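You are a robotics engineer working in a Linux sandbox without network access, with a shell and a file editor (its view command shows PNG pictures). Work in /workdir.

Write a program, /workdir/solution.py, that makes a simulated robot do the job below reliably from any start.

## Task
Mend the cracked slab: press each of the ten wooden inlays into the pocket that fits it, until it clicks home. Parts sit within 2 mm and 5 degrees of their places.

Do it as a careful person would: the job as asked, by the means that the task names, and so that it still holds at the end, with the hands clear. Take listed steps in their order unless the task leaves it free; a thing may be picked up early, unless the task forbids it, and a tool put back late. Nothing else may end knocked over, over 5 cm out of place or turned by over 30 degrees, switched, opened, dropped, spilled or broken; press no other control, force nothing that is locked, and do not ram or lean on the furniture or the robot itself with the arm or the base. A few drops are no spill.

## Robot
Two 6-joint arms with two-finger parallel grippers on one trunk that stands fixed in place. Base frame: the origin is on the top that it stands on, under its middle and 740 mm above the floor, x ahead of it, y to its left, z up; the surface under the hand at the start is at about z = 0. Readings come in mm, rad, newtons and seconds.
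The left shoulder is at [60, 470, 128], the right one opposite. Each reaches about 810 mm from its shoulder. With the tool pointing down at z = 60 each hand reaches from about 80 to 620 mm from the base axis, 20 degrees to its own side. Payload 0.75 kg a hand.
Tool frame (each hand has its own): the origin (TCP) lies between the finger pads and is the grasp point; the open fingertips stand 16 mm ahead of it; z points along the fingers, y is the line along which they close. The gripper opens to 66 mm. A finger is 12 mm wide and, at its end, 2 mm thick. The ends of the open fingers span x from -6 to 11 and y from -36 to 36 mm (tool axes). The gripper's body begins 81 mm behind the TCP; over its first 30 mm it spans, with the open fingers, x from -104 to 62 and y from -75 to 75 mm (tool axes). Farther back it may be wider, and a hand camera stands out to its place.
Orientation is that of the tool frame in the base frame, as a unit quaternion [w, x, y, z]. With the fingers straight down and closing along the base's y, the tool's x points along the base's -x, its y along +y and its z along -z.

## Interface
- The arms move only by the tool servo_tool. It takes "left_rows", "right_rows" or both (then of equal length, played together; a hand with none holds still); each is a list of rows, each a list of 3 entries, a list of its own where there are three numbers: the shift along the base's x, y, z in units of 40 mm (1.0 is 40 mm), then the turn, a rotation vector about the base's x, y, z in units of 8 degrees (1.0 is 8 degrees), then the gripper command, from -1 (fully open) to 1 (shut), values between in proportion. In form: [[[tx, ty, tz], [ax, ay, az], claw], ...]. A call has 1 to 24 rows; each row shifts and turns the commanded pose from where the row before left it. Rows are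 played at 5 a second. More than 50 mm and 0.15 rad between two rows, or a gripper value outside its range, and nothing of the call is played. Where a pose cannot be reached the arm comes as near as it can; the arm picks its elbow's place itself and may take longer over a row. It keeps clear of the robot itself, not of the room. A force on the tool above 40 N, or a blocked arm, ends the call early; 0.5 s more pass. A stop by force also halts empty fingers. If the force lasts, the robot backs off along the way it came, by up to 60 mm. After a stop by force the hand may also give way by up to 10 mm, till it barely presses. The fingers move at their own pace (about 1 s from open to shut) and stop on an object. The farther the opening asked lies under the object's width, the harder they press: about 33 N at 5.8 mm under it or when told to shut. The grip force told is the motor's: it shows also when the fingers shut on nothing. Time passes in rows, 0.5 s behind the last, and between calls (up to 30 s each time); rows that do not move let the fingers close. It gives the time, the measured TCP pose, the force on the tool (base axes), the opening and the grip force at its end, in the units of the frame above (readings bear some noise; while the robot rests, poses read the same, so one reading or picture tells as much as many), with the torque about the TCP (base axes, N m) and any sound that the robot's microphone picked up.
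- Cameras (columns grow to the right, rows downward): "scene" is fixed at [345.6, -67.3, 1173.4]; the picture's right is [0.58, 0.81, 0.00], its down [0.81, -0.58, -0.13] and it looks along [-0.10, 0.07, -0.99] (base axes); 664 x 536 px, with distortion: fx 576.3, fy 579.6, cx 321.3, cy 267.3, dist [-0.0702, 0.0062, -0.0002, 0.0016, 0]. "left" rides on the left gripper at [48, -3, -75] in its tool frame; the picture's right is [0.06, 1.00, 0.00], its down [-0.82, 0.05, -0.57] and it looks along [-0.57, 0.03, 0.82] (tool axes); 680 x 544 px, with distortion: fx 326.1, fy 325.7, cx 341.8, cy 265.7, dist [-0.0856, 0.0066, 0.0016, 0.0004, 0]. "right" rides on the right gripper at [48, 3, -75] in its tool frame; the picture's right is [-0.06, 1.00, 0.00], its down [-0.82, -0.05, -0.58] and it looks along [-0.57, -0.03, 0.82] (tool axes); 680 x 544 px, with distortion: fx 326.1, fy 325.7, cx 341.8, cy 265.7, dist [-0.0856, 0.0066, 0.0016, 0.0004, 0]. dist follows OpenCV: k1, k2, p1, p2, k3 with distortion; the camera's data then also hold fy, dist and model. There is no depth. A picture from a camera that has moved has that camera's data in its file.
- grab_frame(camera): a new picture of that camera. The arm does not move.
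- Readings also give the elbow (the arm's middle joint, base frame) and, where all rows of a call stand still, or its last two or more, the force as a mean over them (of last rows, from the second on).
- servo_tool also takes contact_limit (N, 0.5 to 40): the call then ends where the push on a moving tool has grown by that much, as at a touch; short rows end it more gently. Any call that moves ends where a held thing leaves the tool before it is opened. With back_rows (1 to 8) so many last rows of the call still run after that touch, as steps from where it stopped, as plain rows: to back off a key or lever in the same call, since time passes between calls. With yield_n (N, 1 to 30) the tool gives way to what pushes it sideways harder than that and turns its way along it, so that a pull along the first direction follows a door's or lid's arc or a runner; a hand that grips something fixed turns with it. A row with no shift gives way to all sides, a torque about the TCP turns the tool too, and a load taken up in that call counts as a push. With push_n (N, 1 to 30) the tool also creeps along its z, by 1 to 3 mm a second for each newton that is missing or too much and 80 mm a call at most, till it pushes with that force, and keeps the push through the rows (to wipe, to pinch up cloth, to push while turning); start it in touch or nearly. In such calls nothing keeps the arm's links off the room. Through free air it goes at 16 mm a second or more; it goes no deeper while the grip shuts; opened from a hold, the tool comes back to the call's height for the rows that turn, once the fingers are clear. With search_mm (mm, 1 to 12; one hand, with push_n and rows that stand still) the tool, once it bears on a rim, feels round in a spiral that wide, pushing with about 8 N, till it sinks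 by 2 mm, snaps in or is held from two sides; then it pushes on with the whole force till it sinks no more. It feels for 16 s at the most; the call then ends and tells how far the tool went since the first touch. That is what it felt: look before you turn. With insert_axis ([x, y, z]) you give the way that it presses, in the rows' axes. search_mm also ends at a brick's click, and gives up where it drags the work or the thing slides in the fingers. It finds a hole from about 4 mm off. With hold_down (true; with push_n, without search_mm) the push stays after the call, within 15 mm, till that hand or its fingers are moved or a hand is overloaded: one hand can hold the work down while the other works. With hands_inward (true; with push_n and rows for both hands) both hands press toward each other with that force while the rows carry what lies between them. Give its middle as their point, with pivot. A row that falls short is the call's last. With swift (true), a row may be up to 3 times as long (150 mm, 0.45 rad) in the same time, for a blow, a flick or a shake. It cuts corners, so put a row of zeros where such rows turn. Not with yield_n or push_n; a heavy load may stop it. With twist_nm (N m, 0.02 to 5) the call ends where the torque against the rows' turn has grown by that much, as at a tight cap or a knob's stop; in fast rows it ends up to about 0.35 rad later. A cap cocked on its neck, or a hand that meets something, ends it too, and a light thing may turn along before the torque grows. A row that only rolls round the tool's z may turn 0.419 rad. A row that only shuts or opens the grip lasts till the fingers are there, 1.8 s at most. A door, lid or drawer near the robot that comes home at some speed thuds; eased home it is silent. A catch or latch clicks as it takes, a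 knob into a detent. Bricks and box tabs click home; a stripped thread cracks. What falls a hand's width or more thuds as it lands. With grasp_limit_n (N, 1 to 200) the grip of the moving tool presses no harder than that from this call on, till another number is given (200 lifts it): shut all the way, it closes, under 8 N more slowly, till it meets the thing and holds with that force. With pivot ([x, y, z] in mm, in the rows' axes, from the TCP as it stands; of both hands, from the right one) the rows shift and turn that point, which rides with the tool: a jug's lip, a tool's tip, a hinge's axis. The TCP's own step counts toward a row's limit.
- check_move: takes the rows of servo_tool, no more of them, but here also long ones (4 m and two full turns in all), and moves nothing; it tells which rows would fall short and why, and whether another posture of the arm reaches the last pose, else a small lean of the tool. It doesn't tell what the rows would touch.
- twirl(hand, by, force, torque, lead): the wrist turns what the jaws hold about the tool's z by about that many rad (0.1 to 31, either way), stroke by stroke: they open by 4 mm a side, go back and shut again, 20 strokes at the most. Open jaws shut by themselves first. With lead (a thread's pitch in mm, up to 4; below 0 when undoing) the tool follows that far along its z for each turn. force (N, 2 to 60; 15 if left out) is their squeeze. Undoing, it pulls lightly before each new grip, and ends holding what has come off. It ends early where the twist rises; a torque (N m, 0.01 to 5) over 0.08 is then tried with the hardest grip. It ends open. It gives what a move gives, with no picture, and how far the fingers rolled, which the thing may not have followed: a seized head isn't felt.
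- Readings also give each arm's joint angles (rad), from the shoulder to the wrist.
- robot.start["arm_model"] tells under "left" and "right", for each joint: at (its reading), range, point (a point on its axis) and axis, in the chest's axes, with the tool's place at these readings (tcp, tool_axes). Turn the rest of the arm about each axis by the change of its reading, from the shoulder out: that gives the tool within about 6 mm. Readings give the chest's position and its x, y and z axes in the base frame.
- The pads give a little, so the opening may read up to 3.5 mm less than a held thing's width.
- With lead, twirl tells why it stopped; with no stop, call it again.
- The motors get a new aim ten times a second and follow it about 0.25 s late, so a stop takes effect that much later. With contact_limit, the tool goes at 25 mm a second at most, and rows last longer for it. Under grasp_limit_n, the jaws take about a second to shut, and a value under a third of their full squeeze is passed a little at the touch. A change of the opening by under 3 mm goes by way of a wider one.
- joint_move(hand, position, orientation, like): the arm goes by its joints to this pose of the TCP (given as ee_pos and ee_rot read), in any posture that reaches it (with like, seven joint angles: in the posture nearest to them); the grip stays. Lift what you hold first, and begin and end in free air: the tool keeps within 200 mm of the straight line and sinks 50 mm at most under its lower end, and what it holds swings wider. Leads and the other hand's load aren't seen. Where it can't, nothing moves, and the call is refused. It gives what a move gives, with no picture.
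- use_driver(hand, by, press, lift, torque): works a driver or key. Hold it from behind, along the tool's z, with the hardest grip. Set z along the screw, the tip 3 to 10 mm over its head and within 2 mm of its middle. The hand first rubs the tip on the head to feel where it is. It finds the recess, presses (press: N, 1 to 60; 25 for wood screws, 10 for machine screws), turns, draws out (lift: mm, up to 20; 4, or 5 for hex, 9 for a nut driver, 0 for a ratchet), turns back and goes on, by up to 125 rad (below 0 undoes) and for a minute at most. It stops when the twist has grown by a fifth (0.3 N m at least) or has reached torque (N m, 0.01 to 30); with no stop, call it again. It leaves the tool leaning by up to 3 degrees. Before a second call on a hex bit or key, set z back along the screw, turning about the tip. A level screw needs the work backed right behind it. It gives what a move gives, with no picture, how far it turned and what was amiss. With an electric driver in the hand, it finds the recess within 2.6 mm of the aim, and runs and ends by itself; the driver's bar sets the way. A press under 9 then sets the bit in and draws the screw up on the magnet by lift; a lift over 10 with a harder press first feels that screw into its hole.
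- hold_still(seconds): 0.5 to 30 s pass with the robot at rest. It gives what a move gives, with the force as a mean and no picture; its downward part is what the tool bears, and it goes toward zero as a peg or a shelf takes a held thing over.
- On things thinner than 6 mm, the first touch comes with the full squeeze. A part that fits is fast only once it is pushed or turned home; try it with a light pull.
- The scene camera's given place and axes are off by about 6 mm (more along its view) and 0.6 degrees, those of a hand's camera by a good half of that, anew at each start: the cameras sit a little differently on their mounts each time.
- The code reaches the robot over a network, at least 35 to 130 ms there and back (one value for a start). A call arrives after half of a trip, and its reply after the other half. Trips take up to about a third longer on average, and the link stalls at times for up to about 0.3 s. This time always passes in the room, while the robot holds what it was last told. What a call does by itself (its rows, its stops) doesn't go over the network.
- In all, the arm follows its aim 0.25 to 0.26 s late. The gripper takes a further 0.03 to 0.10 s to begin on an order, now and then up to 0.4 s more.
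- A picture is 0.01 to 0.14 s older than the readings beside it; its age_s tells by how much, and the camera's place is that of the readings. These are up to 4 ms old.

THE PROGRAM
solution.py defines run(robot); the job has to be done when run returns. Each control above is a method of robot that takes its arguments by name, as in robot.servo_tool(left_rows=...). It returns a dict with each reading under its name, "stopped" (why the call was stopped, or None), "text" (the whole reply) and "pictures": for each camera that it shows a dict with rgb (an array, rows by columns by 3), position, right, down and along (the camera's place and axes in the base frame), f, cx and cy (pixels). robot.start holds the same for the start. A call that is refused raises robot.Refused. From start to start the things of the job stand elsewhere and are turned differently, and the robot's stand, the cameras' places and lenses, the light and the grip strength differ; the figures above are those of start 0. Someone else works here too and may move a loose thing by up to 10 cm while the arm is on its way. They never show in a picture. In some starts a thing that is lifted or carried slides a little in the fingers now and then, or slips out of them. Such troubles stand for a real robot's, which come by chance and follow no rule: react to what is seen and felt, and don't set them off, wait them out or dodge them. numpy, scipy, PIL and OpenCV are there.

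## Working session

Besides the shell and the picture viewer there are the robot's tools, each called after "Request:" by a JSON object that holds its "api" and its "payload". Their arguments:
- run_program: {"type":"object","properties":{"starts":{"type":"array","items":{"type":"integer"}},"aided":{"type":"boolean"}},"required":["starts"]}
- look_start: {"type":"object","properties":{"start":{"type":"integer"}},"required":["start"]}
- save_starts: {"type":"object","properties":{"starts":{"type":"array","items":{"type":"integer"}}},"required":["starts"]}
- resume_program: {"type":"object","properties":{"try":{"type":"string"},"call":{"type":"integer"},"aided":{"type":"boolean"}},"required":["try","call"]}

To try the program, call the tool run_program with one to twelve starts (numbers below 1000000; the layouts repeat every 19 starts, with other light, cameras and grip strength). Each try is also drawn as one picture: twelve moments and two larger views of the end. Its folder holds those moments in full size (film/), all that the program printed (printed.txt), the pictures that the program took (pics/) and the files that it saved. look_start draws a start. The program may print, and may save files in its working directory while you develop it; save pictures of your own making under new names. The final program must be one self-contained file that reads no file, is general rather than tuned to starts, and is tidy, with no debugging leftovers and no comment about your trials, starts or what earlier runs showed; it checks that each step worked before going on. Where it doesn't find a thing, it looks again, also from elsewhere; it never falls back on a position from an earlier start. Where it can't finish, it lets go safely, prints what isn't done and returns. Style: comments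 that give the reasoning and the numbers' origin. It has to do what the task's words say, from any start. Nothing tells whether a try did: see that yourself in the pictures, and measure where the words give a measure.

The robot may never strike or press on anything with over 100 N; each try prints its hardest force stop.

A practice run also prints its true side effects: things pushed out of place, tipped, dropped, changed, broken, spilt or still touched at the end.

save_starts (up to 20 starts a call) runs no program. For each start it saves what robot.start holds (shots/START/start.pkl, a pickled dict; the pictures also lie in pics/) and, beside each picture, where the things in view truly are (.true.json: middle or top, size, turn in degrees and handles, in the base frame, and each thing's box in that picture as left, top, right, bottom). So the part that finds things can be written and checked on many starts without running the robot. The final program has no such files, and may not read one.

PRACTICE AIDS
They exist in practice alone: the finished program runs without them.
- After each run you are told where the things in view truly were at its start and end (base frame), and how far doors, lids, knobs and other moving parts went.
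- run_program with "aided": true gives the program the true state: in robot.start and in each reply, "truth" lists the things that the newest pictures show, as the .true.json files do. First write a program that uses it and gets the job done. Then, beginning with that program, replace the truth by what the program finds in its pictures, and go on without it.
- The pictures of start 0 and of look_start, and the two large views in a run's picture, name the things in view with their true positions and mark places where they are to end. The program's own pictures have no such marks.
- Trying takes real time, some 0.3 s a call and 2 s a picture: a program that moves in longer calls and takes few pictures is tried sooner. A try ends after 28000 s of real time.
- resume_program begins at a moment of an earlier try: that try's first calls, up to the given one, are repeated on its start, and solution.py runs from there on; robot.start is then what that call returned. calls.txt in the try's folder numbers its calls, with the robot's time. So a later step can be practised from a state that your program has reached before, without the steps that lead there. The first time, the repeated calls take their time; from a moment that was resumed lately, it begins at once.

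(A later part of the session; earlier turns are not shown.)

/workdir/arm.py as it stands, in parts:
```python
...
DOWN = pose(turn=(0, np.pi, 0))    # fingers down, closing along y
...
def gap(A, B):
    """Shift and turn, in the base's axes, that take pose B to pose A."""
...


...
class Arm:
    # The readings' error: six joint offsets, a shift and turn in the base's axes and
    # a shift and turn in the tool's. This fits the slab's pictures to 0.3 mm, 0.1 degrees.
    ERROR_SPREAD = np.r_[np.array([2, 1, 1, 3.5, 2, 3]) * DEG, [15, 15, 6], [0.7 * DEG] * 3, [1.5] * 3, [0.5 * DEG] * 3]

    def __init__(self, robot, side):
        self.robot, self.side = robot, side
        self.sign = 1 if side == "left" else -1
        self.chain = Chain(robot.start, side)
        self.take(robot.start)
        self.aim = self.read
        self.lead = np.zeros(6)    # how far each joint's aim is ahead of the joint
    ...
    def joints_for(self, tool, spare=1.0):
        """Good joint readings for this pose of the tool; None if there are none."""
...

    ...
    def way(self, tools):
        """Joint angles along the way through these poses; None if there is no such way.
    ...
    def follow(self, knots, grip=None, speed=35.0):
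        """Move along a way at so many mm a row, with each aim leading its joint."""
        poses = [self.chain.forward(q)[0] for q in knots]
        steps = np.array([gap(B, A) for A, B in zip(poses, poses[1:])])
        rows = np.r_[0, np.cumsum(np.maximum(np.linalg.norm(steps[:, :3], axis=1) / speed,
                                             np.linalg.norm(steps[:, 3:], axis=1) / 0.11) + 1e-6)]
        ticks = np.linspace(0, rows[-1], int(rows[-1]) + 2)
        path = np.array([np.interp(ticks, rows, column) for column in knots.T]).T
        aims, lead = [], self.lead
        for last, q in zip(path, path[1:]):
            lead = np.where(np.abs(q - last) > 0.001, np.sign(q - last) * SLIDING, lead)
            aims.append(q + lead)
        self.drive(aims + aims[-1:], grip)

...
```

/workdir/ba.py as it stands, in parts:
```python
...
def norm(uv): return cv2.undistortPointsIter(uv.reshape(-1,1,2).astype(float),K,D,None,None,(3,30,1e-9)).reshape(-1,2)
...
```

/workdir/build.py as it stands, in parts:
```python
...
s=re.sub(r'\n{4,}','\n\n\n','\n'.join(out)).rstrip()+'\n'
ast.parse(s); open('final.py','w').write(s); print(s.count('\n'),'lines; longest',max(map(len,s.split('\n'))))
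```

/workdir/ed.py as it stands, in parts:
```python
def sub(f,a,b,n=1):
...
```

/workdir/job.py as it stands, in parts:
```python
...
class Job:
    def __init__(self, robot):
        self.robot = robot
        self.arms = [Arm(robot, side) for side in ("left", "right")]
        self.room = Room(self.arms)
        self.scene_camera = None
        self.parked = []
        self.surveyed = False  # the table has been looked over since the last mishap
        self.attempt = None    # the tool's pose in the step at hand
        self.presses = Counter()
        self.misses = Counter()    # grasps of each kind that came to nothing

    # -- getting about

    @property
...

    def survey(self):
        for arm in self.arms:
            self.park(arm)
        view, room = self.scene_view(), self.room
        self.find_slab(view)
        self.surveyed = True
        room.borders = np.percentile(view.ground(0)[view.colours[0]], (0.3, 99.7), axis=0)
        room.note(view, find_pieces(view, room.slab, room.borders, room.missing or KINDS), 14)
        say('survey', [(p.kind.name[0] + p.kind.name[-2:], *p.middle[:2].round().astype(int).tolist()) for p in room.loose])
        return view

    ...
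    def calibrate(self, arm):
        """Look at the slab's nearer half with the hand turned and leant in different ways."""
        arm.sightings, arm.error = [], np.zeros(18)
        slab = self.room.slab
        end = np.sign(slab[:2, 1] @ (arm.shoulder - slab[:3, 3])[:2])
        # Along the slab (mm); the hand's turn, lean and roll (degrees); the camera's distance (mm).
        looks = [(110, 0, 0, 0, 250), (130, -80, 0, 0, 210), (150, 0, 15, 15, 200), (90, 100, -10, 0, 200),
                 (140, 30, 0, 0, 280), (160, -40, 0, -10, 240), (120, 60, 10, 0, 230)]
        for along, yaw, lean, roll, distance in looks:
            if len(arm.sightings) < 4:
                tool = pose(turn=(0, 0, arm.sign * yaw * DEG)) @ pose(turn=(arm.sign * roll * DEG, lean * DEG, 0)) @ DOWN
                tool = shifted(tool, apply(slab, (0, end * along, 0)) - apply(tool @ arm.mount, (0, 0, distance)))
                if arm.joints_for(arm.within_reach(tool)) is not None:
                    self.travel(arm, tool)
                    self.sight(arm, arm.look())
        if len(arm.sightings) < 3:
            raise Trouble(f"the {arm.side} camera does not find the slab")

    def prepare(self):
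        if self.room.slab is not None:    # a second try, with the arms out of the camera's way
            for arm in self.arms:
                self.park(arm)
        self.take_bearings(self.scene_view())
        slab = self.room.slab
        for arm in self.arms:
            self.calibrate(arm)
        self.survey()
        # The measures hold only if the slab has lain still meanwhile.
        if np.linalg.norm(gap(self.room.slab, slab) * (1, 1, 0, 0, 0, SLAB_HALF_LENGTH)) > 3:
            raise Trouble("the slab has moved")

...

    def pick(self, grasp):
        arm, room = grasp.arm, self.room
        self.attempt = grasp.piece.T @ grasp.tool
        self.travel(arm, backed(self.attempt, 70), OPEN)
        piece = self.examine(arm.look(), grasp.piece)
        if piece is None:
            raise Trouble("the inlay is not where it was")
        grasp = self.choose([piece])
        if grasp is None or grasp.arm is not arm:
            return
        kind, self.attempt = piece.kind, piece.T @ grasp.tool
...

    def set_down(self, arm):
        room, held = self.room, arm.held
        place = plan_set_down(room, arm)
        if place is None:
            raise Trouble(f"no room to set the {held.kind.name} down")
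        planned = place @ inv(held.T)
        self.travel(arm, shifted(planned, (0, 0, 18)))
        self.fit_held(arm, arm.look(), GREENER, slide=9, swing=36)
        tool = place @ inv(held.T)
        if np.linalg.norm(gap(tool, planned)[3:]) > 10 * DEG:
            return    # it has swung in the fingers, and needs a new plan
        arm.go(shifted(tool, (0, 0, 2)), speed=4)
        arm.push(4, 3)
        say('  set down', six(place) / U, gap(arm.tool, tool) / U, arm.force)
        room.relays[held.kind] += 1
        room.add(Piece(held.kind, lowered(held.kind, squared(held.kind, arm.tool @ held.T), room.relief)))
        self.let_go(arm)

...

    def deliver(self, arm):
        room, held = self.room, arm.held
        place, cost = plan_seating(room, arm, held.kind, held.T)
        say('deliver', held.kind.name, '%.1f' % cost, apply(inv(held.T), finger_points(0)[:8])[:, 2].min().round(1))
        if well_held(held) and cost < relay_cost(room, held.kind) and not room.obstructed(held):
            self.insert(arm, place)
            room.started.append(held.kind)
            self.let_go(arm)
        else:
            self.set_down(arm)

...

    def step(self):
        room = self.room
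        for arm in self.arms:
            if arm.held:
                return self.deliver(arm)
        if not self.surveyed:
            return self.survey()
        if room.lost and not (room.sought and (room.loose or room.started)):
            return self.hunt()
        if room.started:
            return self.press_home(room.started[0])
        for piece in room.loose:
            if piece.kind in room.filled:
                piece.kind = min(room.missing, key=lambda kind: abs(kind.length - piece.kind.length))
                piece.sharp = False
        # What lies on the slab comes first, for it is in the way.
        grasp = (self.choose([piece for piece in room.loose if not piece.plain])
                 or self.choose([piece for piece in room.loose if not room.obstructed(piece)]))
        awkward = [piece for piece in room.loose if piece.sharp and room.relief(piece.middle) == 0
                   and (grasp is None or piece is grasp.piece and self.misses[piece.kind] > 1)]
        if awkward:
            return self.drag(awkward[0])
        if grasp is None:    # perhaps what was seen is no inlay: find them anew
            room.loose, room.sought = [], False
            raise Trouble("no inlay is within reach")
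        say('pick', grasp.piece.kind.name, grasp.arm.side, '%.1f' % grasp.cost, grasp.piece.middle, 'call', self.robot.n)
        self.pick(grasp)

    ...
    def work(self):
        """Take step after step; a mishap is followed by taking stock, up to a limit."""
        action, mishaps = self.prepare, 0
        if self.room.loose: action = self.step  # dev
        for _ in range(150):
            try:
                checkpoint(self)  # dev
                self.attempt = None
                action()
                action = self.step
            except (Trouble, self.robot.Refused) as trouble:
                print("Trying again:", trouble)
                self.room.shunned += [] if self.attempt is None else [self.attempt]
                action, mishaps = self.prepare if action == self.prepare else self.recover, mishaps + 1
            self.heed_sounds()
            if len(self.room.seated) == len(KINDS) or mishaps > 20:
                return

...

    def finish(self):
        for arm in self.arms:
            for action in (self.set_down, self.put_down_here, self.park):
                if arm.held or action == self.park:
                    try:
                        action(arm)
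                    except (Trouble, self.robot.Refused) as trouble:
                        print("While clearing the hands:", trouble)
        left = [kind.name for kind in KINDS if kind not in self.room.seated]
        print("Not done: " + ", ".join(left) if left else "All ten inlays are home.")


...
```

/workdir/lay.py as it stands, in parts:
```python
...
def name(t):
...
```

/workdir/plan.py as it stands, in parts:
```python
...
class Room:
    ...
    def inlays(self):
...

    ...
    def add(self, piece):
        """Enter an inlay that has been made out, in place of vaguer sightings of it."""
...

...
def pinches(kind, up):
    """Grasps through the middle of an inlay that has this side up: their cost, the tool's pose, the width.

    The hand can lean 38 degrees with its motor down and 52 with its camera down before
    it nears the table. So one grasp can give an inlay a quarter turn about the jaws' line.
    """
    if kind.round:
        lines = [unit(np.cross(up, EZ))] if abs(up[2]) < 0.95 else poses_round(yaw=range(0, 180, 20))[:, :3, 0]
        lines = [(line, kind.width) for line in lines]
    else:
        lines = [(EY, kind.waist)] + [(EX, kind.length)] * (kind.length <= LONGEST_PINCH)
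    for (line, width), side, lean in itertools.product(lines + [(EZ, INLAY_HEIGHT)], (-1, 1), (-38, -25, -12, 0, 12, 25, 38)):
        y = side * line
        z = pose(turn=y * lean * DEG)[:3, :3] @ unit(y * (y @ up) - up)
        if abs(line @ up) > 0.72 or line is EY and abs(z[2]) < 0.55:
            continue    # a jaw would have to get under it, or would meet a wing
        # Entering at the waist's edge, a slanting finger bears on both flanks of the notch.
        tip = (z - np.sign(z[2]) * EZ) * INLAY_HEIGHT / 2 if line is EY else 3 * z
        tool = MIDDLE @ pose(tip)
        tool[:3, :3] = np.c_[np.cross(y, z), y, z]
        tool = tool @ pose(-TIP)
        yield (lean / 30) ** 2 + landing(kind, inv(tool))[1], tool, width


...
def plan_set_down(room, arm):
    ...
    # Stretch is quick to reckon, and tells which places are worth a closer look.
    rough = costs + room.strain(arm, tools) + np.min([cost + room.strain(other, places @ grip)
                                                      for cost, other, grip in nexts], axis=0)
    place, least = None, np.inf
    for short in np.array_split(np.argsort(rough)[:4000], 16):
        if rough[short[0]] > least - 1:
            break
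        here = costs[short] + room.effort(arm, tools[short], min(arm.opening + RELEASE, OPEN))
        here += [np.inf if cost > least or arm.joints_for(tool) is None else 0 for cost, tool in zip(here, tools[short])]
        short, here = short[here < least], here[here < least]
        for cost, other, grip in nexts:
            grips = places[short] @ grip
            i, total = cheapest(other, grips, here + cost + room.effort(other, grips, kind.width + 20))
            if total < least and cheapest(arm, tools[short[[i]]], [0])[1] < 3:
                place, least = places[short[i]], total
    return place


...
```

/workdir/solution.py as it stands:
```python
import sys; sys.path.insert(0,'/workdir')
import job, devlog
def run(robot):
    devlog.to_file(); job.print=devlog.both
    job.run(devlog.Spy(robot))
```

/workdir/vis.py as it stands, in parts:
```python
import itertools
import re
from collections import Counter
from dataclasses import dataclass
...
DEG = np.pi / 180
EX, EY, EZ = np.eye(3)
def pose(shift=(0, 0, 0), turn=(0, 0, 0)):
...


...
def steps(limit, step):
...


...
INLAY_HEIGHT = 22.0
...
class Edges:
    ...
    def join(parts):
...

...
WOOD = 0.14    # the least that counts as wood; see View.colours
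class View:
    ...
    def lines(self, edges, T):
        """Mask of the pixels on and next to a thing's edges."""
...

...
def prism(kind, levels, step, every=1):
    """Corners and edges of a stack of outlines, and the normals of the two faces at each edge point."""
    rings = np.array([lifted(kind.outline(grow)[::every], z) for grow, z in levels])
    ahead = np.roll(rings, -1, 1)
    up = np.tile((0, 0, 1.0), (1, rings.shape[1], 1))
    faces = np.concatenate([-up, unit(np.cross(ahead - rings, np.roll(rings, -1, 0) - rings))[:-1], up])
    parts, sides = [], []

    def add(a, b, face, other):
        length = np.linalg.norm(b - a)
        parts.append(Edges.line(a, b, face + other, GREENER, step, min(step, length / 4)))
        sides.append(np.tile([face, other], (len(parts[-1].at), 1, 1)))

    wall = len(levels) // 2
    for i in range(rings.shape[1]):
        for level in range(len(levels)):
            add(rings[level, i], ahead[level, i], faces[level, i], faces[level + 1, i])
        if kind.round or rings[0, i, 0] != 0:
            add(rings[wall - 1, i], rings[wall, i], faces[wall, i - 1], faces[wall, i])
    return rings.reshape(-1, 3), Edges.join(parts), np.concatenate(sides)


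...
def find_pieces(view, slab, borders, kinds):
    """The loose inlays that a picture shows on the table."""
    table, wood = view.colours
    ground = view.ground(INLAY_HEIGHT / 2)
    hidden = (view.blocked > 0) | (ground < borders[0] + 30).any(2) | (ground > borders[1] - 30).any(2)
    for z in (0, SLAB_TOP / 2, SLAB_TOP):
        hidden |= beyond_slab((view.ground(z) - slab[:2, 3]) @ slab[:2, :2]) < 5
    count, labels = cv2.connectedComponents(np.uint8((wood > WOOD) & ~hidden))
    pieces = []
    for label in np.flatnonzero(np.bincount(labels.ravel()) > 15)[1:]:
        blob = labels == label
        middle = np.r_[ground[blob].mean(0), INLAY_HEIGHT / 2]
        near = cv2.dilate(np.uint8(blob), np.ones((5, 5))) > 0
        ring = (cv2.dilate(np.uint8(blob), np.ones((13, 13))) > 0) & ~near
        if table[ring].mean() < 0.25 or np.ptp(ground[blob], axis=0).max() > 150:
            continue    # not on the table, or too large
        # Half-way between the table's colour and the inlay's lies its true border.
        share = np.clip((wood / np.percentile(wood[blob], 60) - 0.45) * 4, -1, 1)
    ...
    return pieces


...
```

```bash
cd /workdir && cat > st2.py <<'EOF'
"""per-kind: first-approach success, and where the tool thinks the inlay is when it is engaged"""
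import sys,glob,re,numpy as np
from collections import defaultdict
np.set_printoptions(precision=2,suppress=True,linewidth=200)
def vec(l): return np.array(re.search(r'\[(.*?)\]',l).group(1).split(),float)
rows=[]
for g in sys.argv[1:]:
  for f in sorted(glob.glob('runs/%s*/say.txt'%g)):
    cur=None
    for l in open(f):
        if l.startswith('deliver'): kind=' '.join(l.split()[1:3]); cur=None; n=0
        elif l.startswith('  hover'): cur=dict(run=f[5:-8],kind=kind,hover=vec(l),click=False,n=n,search=False); rows.append(cur); n+=1
        elif cur is None: continue
        elif l.startswith('  down'): cur['down']=vec(l)
        elif 'searched' in l: cur['search']=True
        elif 'snap' in l: cur['click']=True
        elif l.startswith(('pick','Trying','press home')): cur=None
by=defaultdict(list)
for r in rows:
    if 'down' in r: by[r['kind']].append(r)
for k,R in sorted(by.items()):
    ok=[r for r in R if r['click'] and not r['search']]
    print('%-13s'%k,len(R),'clean %.2f'%(len(ok)/len(R)),'down ok mean',np.mean([r['down'][:3] for r in ok],0),'sd',np.std([r['down'][:3] for r in ok],0))
for r in by['round 16']:
    if not r['click']: print(r['run'],r['n'],r['hover'],r['down'])
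EOF
python st2.py 025 029 033 037
```

```text
butterfly 40  51 clean 0.63 down ok mean [-0.08 -0.2  -2.51] sd [0.5  0.47 2.35]
butterfly 48  51 clean 0.47 down ok mean [-0.1   0.16 -2.91] sd [0.76 0.57 2.6 ]
butterfly 56  51 clean 0.59 down ok mean [-0.04 -0.21 -3.04] sd [0.52 0.43 2.77]
butterfly 64  50 clean 0.52 down ok mean [-0.02  0.23 -2.88] sd [0.51 0.34 2.  ]
butterfly 72  47 clean 0.51 down ok mean [ 0.01  0.13 -2.68] sd [0.82 0.66 2.36]
butterfly 80  52 clean 0.50 down ok mean [-0.02  0.14 -2.53] sd [0.53 0.47 2.34]
butterfly 88  54 clean 0.44 down ok mean [-0.12 -0.01 -3.44] sd [0.61 0.5  2.65]
round 16      97 clean 0.38 down ok mean [ 0.31  0.2  -2.97] sd [0.78 0.56 3.23]
round 22      49 clean 0.88 down ok mean [-0.1  -0.25 -3.21] sd [0.45 0.41 2.11]
round 30      63 clean 0.59 down ok mean [ 0.04 -0.19 -2.5 ] sd [0.61 0.44 2.43]
025_start1008 0 [0.  0.4 3.4 0.  0.1 0.2] [ 3.2 -0.3 -0.9 -0.  -0.7  0.1]
025_start1010 0 [-0.4  0.3  4.2 -0.2  0.1  0.2] [-1.8  1.  -1.   0.   0.8  0.2]
025_start1010 0 [-0.5  0.3  2.8 -0.1  0.1 -0. ] [ 1.2  0.8 -3.4  0.   0.  -0.1]
025_start1013 0 [-1.5  0.2  3.2 -0.1  0.6  0.5] [-2.7 -0.4 -0.7 -0.2  1.   0.5]
025_start1015 0 [ 0.7  0.2  4.1 -0.6 -0.4  0. ] [-2.1  0.9 -1.4 -0.3  0.7  0.2]
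025_start1016 0 [ 0.5  0.3  3.3  0.5 -0.5  0.2] [-1.3 -2.  -1.4 -0.5  0.2  0.4]
025_start1017 0 [ 0.6  0.1  3.1 -0.8 -0.5 -0. ] [-2.1  1.1 -1.6 -0.3  0.6 -0.2]
029_start1020 0 [-0.1  0.2  1.5 -0.   0.2  0.1] [0.1 1.9 0.  0.3 0.3 0.1]
029_start1021 0 [-2.1 -0.3  4.6 -0.7  0.5  0.3] [-0.8 -0.6  1.6 -0.7 -0.1  0.3]
029_start1022 0 [-0.8 -0.2  2.6 -0.3 -0.4 -0.2] [ 1.6  0.2 -2.  -0.3 -1.2 -0.2]
029_start1032 0 [-0.5  0.3  4.1 -0.3  0.3 -0. ] [-0.7  0.8  1.4 -0.1  0.2 -0. ]
029_start1035 0 [-1.8  1.   3.   0.4  0.4  0.2] [-1.7  0.7 -2.1  0.6  0.5  0.2]
029_start1036 0 [-0.3  0.1  4.6 -0.7 -0.3 -0.5] [ 0.5 -0.  -0.2 -0.7 -0.8 -0.5]
033_start1041 0 [-1.3  0.3  2.3  0.1  0.2  0.3] [ 1.4  0.  -2.8  0.  -0.2  0.3]
033_start1041 0 [-1.2 -0.5  1.2 -0.   0.4 -0.1] [-2.  -0.6 -1.  -0.   0.4  0.1]
033_start1041 1 [-1.6 -0.3  2.2  0.1  0.1  0.1] [-1.  -0.1  0.3  0.1 -0.3  0.1]
033_start1041 0 [-0.7  0.4  1.7  0.1 -0.2  0.4] [ 0.8  1.1 -1.4  0.1 -0.4  0.4]
033_start1063 0 [-0.5 -1.   1.9 -0.3  0.   0.2] [-0.7  0.2  0.9 -0.1  0.2  0.2]
033_start1063 0 [-0.7 -0.   3.2 -0.1  0.1 -0.2] [ 0.  -1.   0.6 -0.3  0.  -0.2]
033_start1063 0 [0.3 0.5 2.1 0.5 0.4 0.1] [ 1.2 -0.3 -2.1  0.4  0.3  0.1]
033_start1063 1 [-2.3 -0.1  0.4 -0.1  0.3 -0. ] [-2.  -0.2 -1.2 -0.1  0.3  0.1]
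033_start1063 2 [-0.4  0.3  3.4 -0.   0.2  0. ] [-2.6  0.1 -1.3 -0.   0.6 -0. ]
033_start1065 0 [-0.4 -0.2  2.5 -0.4  0.1  0.2] [ 1.4 -1.   3.5 -0.6 -0.5  0.2]
033_start1065 1 [ 0.7  0.1  3.2  0.4 -0.1  0. ] [-0.2 -0.6 -1.3  0.2  0.5  0. ]
033_start1065 0 [-0.9 -1.   4.7 -0.8  0.4 -0.1] [-0.6 -0.9  0.6 -0.6  0.1  0. ]
033_start1066 0 [-1.3 -0.6  2.5 -0.2  0.3  0.5] [-1.6 -0.9 -0.  -0.1  0.2  0.4]
033_start1067 0 [ 1.1 -0.2 -1.1 -0.6 -1.1 -0.2] [-0.1 -0.2 -0.6 -0.6 -0.7 -0.2]
033_start1067 1 [-0.4 -0.4  3.9  0.1  0.4  0.2] [-0.2 -0.5  2.7  0.2  0.5  0.2]
033_start1069 0 [-0.5 -0.2  3.4 -0.3 -0.  -0.3] [-2.4 -0.8  2.3 -0.5  0.4 -0.3]
033_start1070 0 [ 0.3 -0.3  1.7  0.5  0.1  0.3] [ 1.2  0.6 -1.4  0.8 -0.1  0.5]
033_start1070 1 [ 0.2 -0.9  4.3 -1.1  0.3 -0.2] [ 0.9  0.   0.5 -0.8  0.1 -0.3]
033_start1070 2 [ 0.2  0.5  4.2  0.2 -0.2  0.1] [ 1.2  1.3 -1.4  0.7 -0.6  0.1]
033_start1072 0 [-0.4 -0.   2.2 -0.2  0.2 -0.3] [-0.3  0.3  0.6 -0.1  0.1 -0.5]
037_start1074 0 [ 1.2 -0.   2.3 -0.4 -0.3 -0.6] [ 0.4  0.2  1.4 -0.3 -0.1 -0.6]
037_start1074 1 [-0.7  0.9  3.   0.5  0.5 -0. ] [ 0.9  0.4 -1.   0.4 -0.1 -0.1]
037_start1074 2 [-0.8 -0.4  1.2 -0.6  0.3 -0.5] [ 1.9 -1.1 -2.8 -0.7 -0.4 -0.4]
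037_start1074 3 [-0.1  0.4  3.6  0.1  0.3 -0.4] [-0.1  0.4 -0.8  0.1  0.  -0.4]
037_start1074 0 [ 0.6  1.1  3.4  0.8 -0.  -0.3] [-0.7  1.  -0.6  0.8  0.2 -0.3]
037_start1075 0 [-0.2  0.5  1.6 -0.2  0.2 -0.1] [-1.1  0.4  0.4 -0.1  0.4 -0.1]
037_start1075 1 [ 0.2 -0.   3.3  0.3 -0.2  0.1] [ 0.8 -0.2 -0.1  0.2 -0.4 -0. ]
037_start1078 0 [-1.2  1.   2.5  0.7  0.1  0.1] [ 0.5  0.2 -1.5  0.4 -0.4  0.2]
037_start1078 0 [ 1.2  0.4  4.   0.2 -0.6 -0.1] [ 0.5  0.8 -0.8  0.5 -0.1 -0.1]
037_start1079 0 [-0.2  0.4  2.2  0.7 -0.1  0.3] [ 1.4 -0.5 -1.1  0.4 -0.5  0.1]
037_start1079 0 [ 0.9  0.2  3.9  0.2 -0.3  0.2] [ 0.3  0.1 -1.9  0.2  0.2  0.2]
037_start1079 0 [-0.1 -0.7  4.4 -0.9  0.3  0.2] [ 0.7 -0.2 -0.6 -0.7 -0.1  0.2]
037_start1081 0 [ 0.2  0.4  2.5  0.6 -0.1 -0.2] [ 2.4  0.3 -1.6  0.5 -0.8 -0.2]
037_start1081 1 [-0.1  0.7  3.6 -0.2 -0.1 -0.3] [ 0.1  1.8  2.  -0.  -0.2 -0.2]
037_start1082 0 [-0.7 -0.   2.7 -0.2  0.3  0.3] [-0.3  0.3 -0.9 -0.1  0.1  0.3]
037_start1082 1 [-0.1  0.2  4.1 -0.1  0.  -0.3] [-0.   1.  -0.9  0.   0.1 -0.4]
037_start1082 2 [-0.6  0.7  2.1  0.7  0.4  0.2] [-0.3  0.8 -2.   0.6  0.5  0.3]
037_start1082 3 [ 0.2 -0.5  2.7 -0.3  0.  -0.1] [ 0.9 -0.3 -4.7 -0.1 -0.7 -0.2]
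```

```bash
cd /workdir && mkdir -p bak5 && cp vis.py arm.py plan.py job.py bak5/ && cat > lint.py <<'EOF'
import ast,re,sys,builtins
src=open('final.py').read(); tree=ast.parse(src)
words=re.findall(r'[A-Za-z_]\w*',re.sub(r'#.*','',src))
from collections import Counter
c=Counter(words)
top=set()
for n in ast.walk(tree):
    if isinstance(n,(ast.FunctionDef,ast.ClassDef)) and c[n.name]<2 and not n.name.startswith('__'): print('unused def',n.name)
    if isinstance(n,ast.Attribute) and isinstance(n.ctx,ast.Store) and c[n.attr]<2: print('unused attr',n.attr)
for n in tree.body:
    if isinstance(n,ast.Assign):
        for t in ast.walk(n):
            if isinstance(t,ast.Name) and isinstance(t.ctx,ast.Store):
                top.add(t.id)
                if c[t.id]<2: print('unused const',t.id)
    elif isinstance(n,(ast.Import,ast.ImportFrom)):
        for a in n.names:
            top.add(a.asname or a.name)
            if c[a.asname or a.name]<2: print('unused import',a.name)
    elif isinstance(n,(ast.FunctionDef,ast.ClassDef)): top.add(n.name)
def check(f):
    stored={x.id for x in ast.walk(f) if isinstance(x,ast.Name) and isinstance(x.ctx,ast.Store)}|{a.arg for x in ast.walk(f) if isinstance(x,ast.arguments) for a in x.args+([x.kwarg] if x.kwarg else [])}|{x.name for x in ast.walk(f) if isinstance(x,ast.FunctionDef) and x is not f}|{x.name for x in ast.walk(f) if isinstance(x,ast.ExceptHandler) and x.name}
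    loaded={x.id for x in ast.walk(f) if isinstance(x,ast.Name) and isinstance(x.ctx,ast.Load)}
    for s in stored-loaded-{'_','self'}: print('unused local',f.name,s)
    for s in loaded-stored-top-set(dir(builtins)): print('UNDEFINED',f.name,s)
    for s in stored&top: print('shadows',f.name,s)
for n in tree.body:
    if isinstance(n,ast.FunctionDef): check(n)
    if isinstance(n,ast.ClassDef):
        for m in n.body:
            if isinstance(m,ast.FunctionDef): check(m)
for i,l in enumerate(src.split('\n'),1):
    if len(l)>120: print('long',i,len(l),l.strip()[:70])
EOF
python build.py && python lint.py; cat ed.py; cat devlog.py | head -80
```

```text
2255 lines; longest 126
unused def run
shadows rim kind
shadows faces_of kind
shadows squared kind
shadows lowered kind
shadows prism kind
shadows prism level
shadows __init__ kind
shadows distance kind
shadows fit_inlay kind
shadows fit_loose kind
shadows fit_in_pocket kind
shadows covered kind
shadows find_fallen kind
shadows seat kind
shadows height_map kind
shadows edges_on_slab kind
shadows match_outline kind
unused local find_pieces count
shadows find_pieces kind
shadows follow steps
UNDEFINED lattice spans
shadows inlay_points kind
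shadows symmetries kind
shadows missing kind
shadows unknown kind
shadows inlays kind
shadows plan_seating kind
shadows seating_cost kind
shadows relay_cost kind
shadows plan_grasp kind
shadows landing kind
shadows pinches kind
shadows plan_set_down kind
shadows refit kind
shadows identify_plain kind
shadows identify_fallen kind
shadows identify_started kind
shadows pick kind
shadows fit_held kind
shadows fit_pocket kind
shadows insert kind
shadows press_home kind
shadows step kind
shadows finish kind
long 1569 126 for (line, width), side, lean in itertools.product(lines + [(EZ, INLAY
long 1627 121 here += [np.inf if cost > least or arm.joints_for(tool) is None else 0
long 1796 121 tool = pose(turn=(0, 0, arm.sign * yaw * DEG)) @ pose(turn=(arm.sign *
def sub(f,a,b,n=1):
    s=open(f).read(); assert s.count(a)>=1,(f,a); assert n==0 or s.count(a)==n,(f,a,s.count(a)); open(f,'w').write(s.replace(a,b))
def cut(f,a,b,new):
    """replace from a up to (not including) b"""
    s=open(f).read(); assert s.count(a)==1,(f,a,s.count(a)); i=s.index(a); j=s.index(b,i+len(a)) if b else len(s); open(f,'w').write(s[:i]+new+s[j:])
import pickle,time,numpy as np,copy,os,sys,zlib
np.set_printoptions(precision=1,suppress=True,linewidth=200)
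class Spy:
    """logs every call, appending to log.pkl"""
    def __init__(s,robot,n=0):
        s.r=robot; s.start=robot.start; s.Refused=robot.Refused; s.n=n; s.f=open('log.pkl','wb'); pickle.dump((n,'start',{},robot.start),s.f)
    def __getattr__(s,name):
        f=getattr(s.r,name)
        def call(**kw):
            r=f(**kw); s.n+=1
            pickle.dump((s.n,name,kw,r),s.f); s.f.flush()
            extra=[l for l in r['text'].split('\n') if l.startswith('heard') or 'short' in l or 'reach' in l]
            if extra or r['stopped']: say('    #%d'%s.n,r.get('clock'),r['stopped'] or '',extra)
            return r
        return call
def read_log(d):
    out=[]
    with open(d+'/log.pkl','rb') as f:
        while True:
            try: out.append(pickle.load(f))
            except EOFError: return out
def draw(v,*things,name=None,zoom=1):
    import cv2
    from vis import apply
    im=cv2.resize(v.rgb[...,::-1].astype('u1'),None,fx=zoom,fy=zoom,interpolation=cv2.INTER_CUBIC)
    for (T,e),c in zip(things,[(0,0,255),(255,255,0),(0,255,0),(255,0,255)]*3):
        px=v.project(apply(T,e.at))
        for p in px[v.shows(px)]: cv2.circle(im,(round((p[0]+.5)*zoom-.5),round((p[1]+.5)*zoom-.5)),0 if zoom<2 else 1,c,-1)
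    if name: cv2.imwrite(name,im)
    return im
LOG=None
def say(*a): print(*a,flush=True,file=LOG)
def to_file():
    global LOG
    LOG=open('say.txt','w')
def both(*a): print(*a,flush=True); say(*a)
SAVE=True
def checkpoint(job):
    if not SAVE: return
    r=job.robot; job.robot=None
    for a in job.arms: a.robot=None
    with open('states.pkl','ab') as f: pickle.dump((r.n,pickle.dumps(job)),f)
    attach(job,r)
def attach(job,r):
    job.robot=r
    for a in job.arms: a.robot=r
def states(d):
    out={}
    with open(d+'/states.pkl','rb') as f:
        while True:
            try: n,b=pickle.load(f); out[n]=b
            except EOFError: return out
def record(job,what,arm,view,**kw):
    with open('records.pkl','ab') as f:
        pickle.dump(dict(n=job.robot.n,what=what,side=arm.side if arm else 'scene',opening=arm and arm.opening,mount=arm and arm.mount,camera=view.camera,slab=job.room.slab,seated=list(job.room.seated),borders=job.room.borders,**kw),f)
def records(d,what=None):
    from vis import View,inv,apply,finger_solids
    pics={n:r['pictures'] for n,name,kw,r in read_log(d) if name=='grab_frame'}
    with open(d+'/records.pkl','rb') as f:
        while True:
            try: r=pickle.load(f)
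            except EOFError: return
            if what and r['what'] not in what: continue
            v=View(pics[r['n']][r['side']]); v.camera=r['camera']
            if r['side']!='scene': v.blocked=v.cover([apply(inv(r['mount']),s) for s in finger_solids(r['opening'])],5)
            r['view']=v; yield r
class Replay:
    class Refused(Exception): pass
    def __init__(s,d): s.log=read_log(d); s.start=s.log[0][3]; s.n=s.log[0][0]; s.i=0
    def __getattr__(s,name):
        def call(**kw):
            s.i+=1; s.n+=1; assert s.log[s.i][1]==name,(s.n,name); return s.log[s.i][3]
        return call
def resume(robot,d,n,at=None):
    """the job as it stood at call n of that try"""
    job=pickle.loads(states('/workdir/runs/'+d)[n]); attach(job,Spy(robot,n)); return job
```

```bash
cd /workdir && python - <<'EOF'
from ed import *
sub('vis.py','import itertools\nimport re\n','''"""Mend the cracked slab: press each of the ten inlays into its pocket till it clicks.

The arms are soft and their readings are some degrees off, so all is done by sight:

1. The scene camera finds the slab. From a few pictures of it, each arm learns the
   error of its own readings.
2. The scene camera finds the loose inlays. A hand's camera settles an inlay's kind and
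   pose, and the hand takes it by the waist. If that arm cannot get to the pocket, it
   sets the inlay down where the other one can take over.
3. Over the pocket, one picture shows both the held inlay and the slab. The inlay is
   lined up, lowered and pressed in, and the click tells that it is home.
4. An inlay that has been moved, has slid or has fallen is looked for, turned right
   way up if need be, and taken anew.

Lengths are in mm, forces in N, and angles in rad unless they are called degrees.
"""
import itertools
import re
''')
sub('vis.py','''        for level in range(len(levels)):
            add(rings[level, i], ahead[level, i], faces[level, i], faces[level + 1, i])''','''        for ring in range(len(levels)):
            add(rings[ring, i], ahead[ring, i], faces[ring, i], faces[ring + 1, i])''')
sub('vis.py','''    count, labels = cv2.connectedComponents(np.uint8((wood > WOOD) & ~hidden))''','''    _, labels = cv2.connectedComponents(np.uint8((wood > WOOD) & ~hidden))''')
sub('arm.py','''        steps = np.array([gap(B, A) for A, B in zip(poses, poses[1:])])
        rows = np.r_[0, np.cumsum(np.maximum(np.linalg.norm(steps[:, :3], axis=1) / speed,
                                             np.linalg.norm(steps[:, 3:], axis=1) / 0.11) + 1e-6)]''','''        moves = np.array([gap(B, A) for A, B in zip(poses, poses[1:])])
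        rows = np.r_[0, np.cumsum(np.maximum(np.linalg.norm(moves[:, :3], axis=1) / speed,
                                             np.linalg.norm(moves[:, 3:], axis=1) / 0.11) + 1e-6)]''')
sub('arm.py','''    # The readings' error: six joint offsets, a shift and turn in the base's axes and
    # a shift and turn in the tool's. This fits the slab's pictures to 0.3 mm, 0.1 degrees.
''','''    # The readings' error: six joint offsets, a shift and turn in the base's axes and a shift
    # and turn in the tool's. Their spreads add up to the rated 2 to 6 degrees at the fingertips.
''')
sub('plan.py','''    for (line, width), side, lean in itertools.product(lines + [(EZ, INLAY_HEIGHT)], (-1, 1), (-38, -25, -12, 0, 12, 25, 38)):
''','''    lines.append((EZ, INLAY_HEIGHT))
    for (line, width), side, lean in itertools.product(lines, (-1, 1), (-38, -25, -12, 0, 12, 25, 38)):
''')
sub('plan.py','''        here += [np.inf if cost > least or arm.joints_for(tool) is None else 0 for cost, tool in zip(here, tools[short])]
''','''        here += [np.inf if cost > least or arm.joints_for(tool) is None else 0
                 for cost, tool in zip(here, tools[short])]
''')
sub('job.py','''                tool = pose(turn=(0, 0, arm.sign * yaw * DEG)) @ pose(turn=(arm.sign * roll * DEG, lean * DEG, 0)) @ DOWN
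''','''                tool = pose(turn=(arm.sign * roll * DEG, lean * DEG, 0)) @ DOWN
                tool = pose(turn=(0, 0, arm.sign * yaw * DEG)) @ tool
''')
sub('job.py','''        self.misses = Counter()    # grasps of each kind that came to nothing
''','''        self.misses = Counter()    # grasps of each kind that came to nothing
        # A picture with nothing to go by may leave a fit without a solution: that is a mishap too.
        self.troubles = (Trouble, robot.Refused, ValueError, IndexError)
''')
sub('job.py','except (Trouble, self.robot.Refused) as trouble:','except self.troubles as trouble:',2)
sub('job.py','''        self.presses = Counter()
''','''        self.presses = Counter()   # presses that each kind has had with the fingertips
''')
sub('job.py','''        self.surveyed = False  # the table has been looked over since the last mishap
        self.attempt = None    # the tool's pose in the step at hand
''','''        self.surveyed = False      # the table has been looked over since the last mishap
        self.attempt = None        # the tool's pose in the step at hand
''')
sub('job.py','''    def pick(self, grasp):
''','''    def pick(self, grasp):
        """Look from 70 mm off, look again from just above, grasp, lift, and see how it is held."""
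''')
sub('job.py','''    def set_down(self, arm):
''','''    def set_down(self, arm):
        """Put the held inlay on the table, for a better grasp or for the other arm."""
''')
sub('job.py','''    def deliver(self, arm):
''','''    def deliver(self, arm):
        """Take the held inlay to its pocket if grip and reach allow, or else set it down."""
''')
sub('job.py','''    def step(self):
''','''    def step(self):
        """Do the most pressing thing."""
''')
sub('job.py','''    def finish(self):
''','''    def finish(self):
        """Empty the hands, take them clear, and tell what is left to do."""
''')
sub('job.py','''    def prepare(self):
        if self.room.slab is not None:    # a second try, with the arms out of the camera's way
''','''    def prepare(self):
        """Find the slab, measure both arms against it, and find the inlays."""
        if self.room.slab is not None:    # the arms may have hidden it
''')
sub('job.py','''    def survey(self):
''','''    def survey(self):
        """Look over the whole table, with the arms out of the way."""
''')
sub('job.py','''        for _ in range(150):
''','''        for _ in range(150):    # the job takes about 30 steps if nothing goes amiss
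''')
sub('devlog.py','''    r=job.robot; job.robot=None
''','''    r=job.robot; job.robot=None; job.troubles=job.troubles[:1]+job.troubles[2:]
''')
sub('devlog.py','''    job.robot=r
''','''    job.robot=r; job.troubles=(sys.modules['arm'].Trouble,r.Refused,ValueError,IndexError)
''')
EOF
python build.py && python lint.py | grep -v ' kind$'; grep -n -i -E '#.*(start[s ]|trial|tried|earlier|run[s ]|debug|todo|dev)|say\(|record\(|checkpoint|open\(|pickle|truth' final.py; sed -n 1,30p final.py; tail -95 final.py
```

```text
2283 lines; longest 120
unused def run
UNDEFINED lattice spans
"""Mend the cracked slab: press each of the ten inlays into its pocket till it clicks.

The arms are soft and their readings are some degrees off, so all is done by sight:

1. The scene camera finds the slab. From a few pictures of it, each arm learns the
   error of its own readings.
2. The scene camera finds the loose inlays. A hand's camera settles an inlay's kind and
   pose, and the hand takes it by the waist. If that arm cannot get to the pocket, it
   sets the inlay down where the other one can take over.
3. Over the pocket, one picture shows both the held inlay and the slab. The inlay is
   lined up, lowered and pressed in, and the click tells that it is home.
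4. An inlay that has been moved, has slid or has fallen is looked for, turned right
   way up if need be, and taken anew.

Lengths are in mm, forces in N, and angles in rad unless they are called degrees.
"""
import itertools
import re
from collections import Counter
from dataclasses import dataclass
from functools import cached_property, lru_cache

import cv2
import numpy as np
from scipy.interpolate import CubicSpline
from scipy.spatial import ConvexHull
from scipy.spatial.transform import Rotation

# ---------------------------------------------------------------------------
# Rigid poses: 4 x 4 matrices, mm and rad
        """Do the most pressing thing."""
        room = self.room
        for arm in self.arms:
            if arm.held:
                return self.deliver(arm)
        if not self.surveyed:
            return self.survey()
        if room.lost and not (room.sought and (room.loose or room.started)):
            return self.hunt()
        if room.started:
            return self.press_home(room.started[0])
        for piece in room.loose:
            if piece.kind in room.filled:
                piece.kind = min(room.missing, key=lambda kind: abs(kind.length - piece.kind.length))
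                piece.sharp = False
        # What lies on the slab comes first, for it is in the way.
        grasp = (self.choose([piece for piece in room.loose if not piece.plain])
                 or self.choose([piece for piece in room.loose if not room.obstructed(piece)]))
        awkward = [piece for piece in room.loose if piece.sharp and room.relief(piece.middle) == 0
                   and (grasp is None or piece is grasp.piece and self.misses[piece.kind] > 1)]
        if awkward:
            return self.drag(awkward[0])
        if grasp is None:    # perhaps what was seen is no inlay: find them anew
            room.loose, room.sought = [], False
            raise Trouble("no inlay is within reach")
        self.pick(grasp)

    def recover(self):
        """After a mishap: draw the hand back from the work, with what it still holds."""
        room, self.surveyed = self.room, False
        for arm in self.arms:
            if arm in self.parked:
                continue
            arm.stay(3)
            if arm.held and arm.clicked:
                room.seated.append(arm.held.kind)
            elif arm.held and arm.empty:
                room.lose(Piece(arm.held.kind, arm.tool @ arm.held.T))
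            elif arm.held:    # it will be set down and grasped anew
                arm.held.sharp = False
                arm.withdraw(shifted(arm.tool, (0, 0, 20)))
                continue
            self.let_go(arm)

    def work(self):
        """Take step after step; a mishap is followed by taking stock, up to a limit."""
        action, mishaps = self.prepare, 0
        for _ in range(150):    # the job takes about 30 steps if nothing goes amiss
            try:
                self.attempt = None
                action()
                action = self.step
            except self.troubles as trouble:
                print("Trying again:", trouble)
                self.room.shunned += [] if self.attempt is None else [self.attempt]
                action, mishaps = self.prepare if action == self.prepare else self.recover, mishaps + 1
            self.heed_sounds()
            if len(self.room.seated) == len(KINDS) or mishaps > 20:
                return

    def heed_sounds(self):
        """A catch that has snapped or popped belongs to the inlay that was nearest to the hand."""
        room = self.room
        for arm in self.arms:
            while arm.sounds:
                snapped, place = arm.sounds.pop(0)
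                place = np.r_[place[:2], SLAB_TOP]
                nearest = min(room.inlays, key=lambda piece: piece.distance(place), default=None)
                before, after = (room.started, room.seated) if snapped else (room.seated, room.started)
                if nearest and nearest.kind in before and nearest.distance(place) < 20:
                    before.remove(nearest.kind)
                    after.append(nearest.kind)

    def put_down_here(self, arm):
        for _ in range(3):    # a push goes 80 mm at most
            arm.push(24, 3)
        self.let_go(arm)

    def finish(self):
        """Empty the hands, take them clear, and tell what is left to do."""
        for arm in self.arms:
            for action in (self.set_down, self.put_down_here, self.park):
                if arm.held or action == self.park:
                    try:
                        action(arm)
                    except self.troubles as trouble:
                        print("While clearing the hands:", trouble)
        left = [kind.name for kind in KINDS if kind not in self.room.seated]
        print("Not done: " + ", ".join(left) if left else "All ten inlays are home.")


def run(robot):
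    job = Job(robot)
    job.work()
    job.finish()
```

```bash
cd /workdir && cp final.py solution.py && python -c "import solution; print(solution.run)" && md5sum solution.py
```

```text
<function run at 0x7f3230fdefc0>
b0ce850d373dd2cbabe5661eca1e9507  solution.py
```

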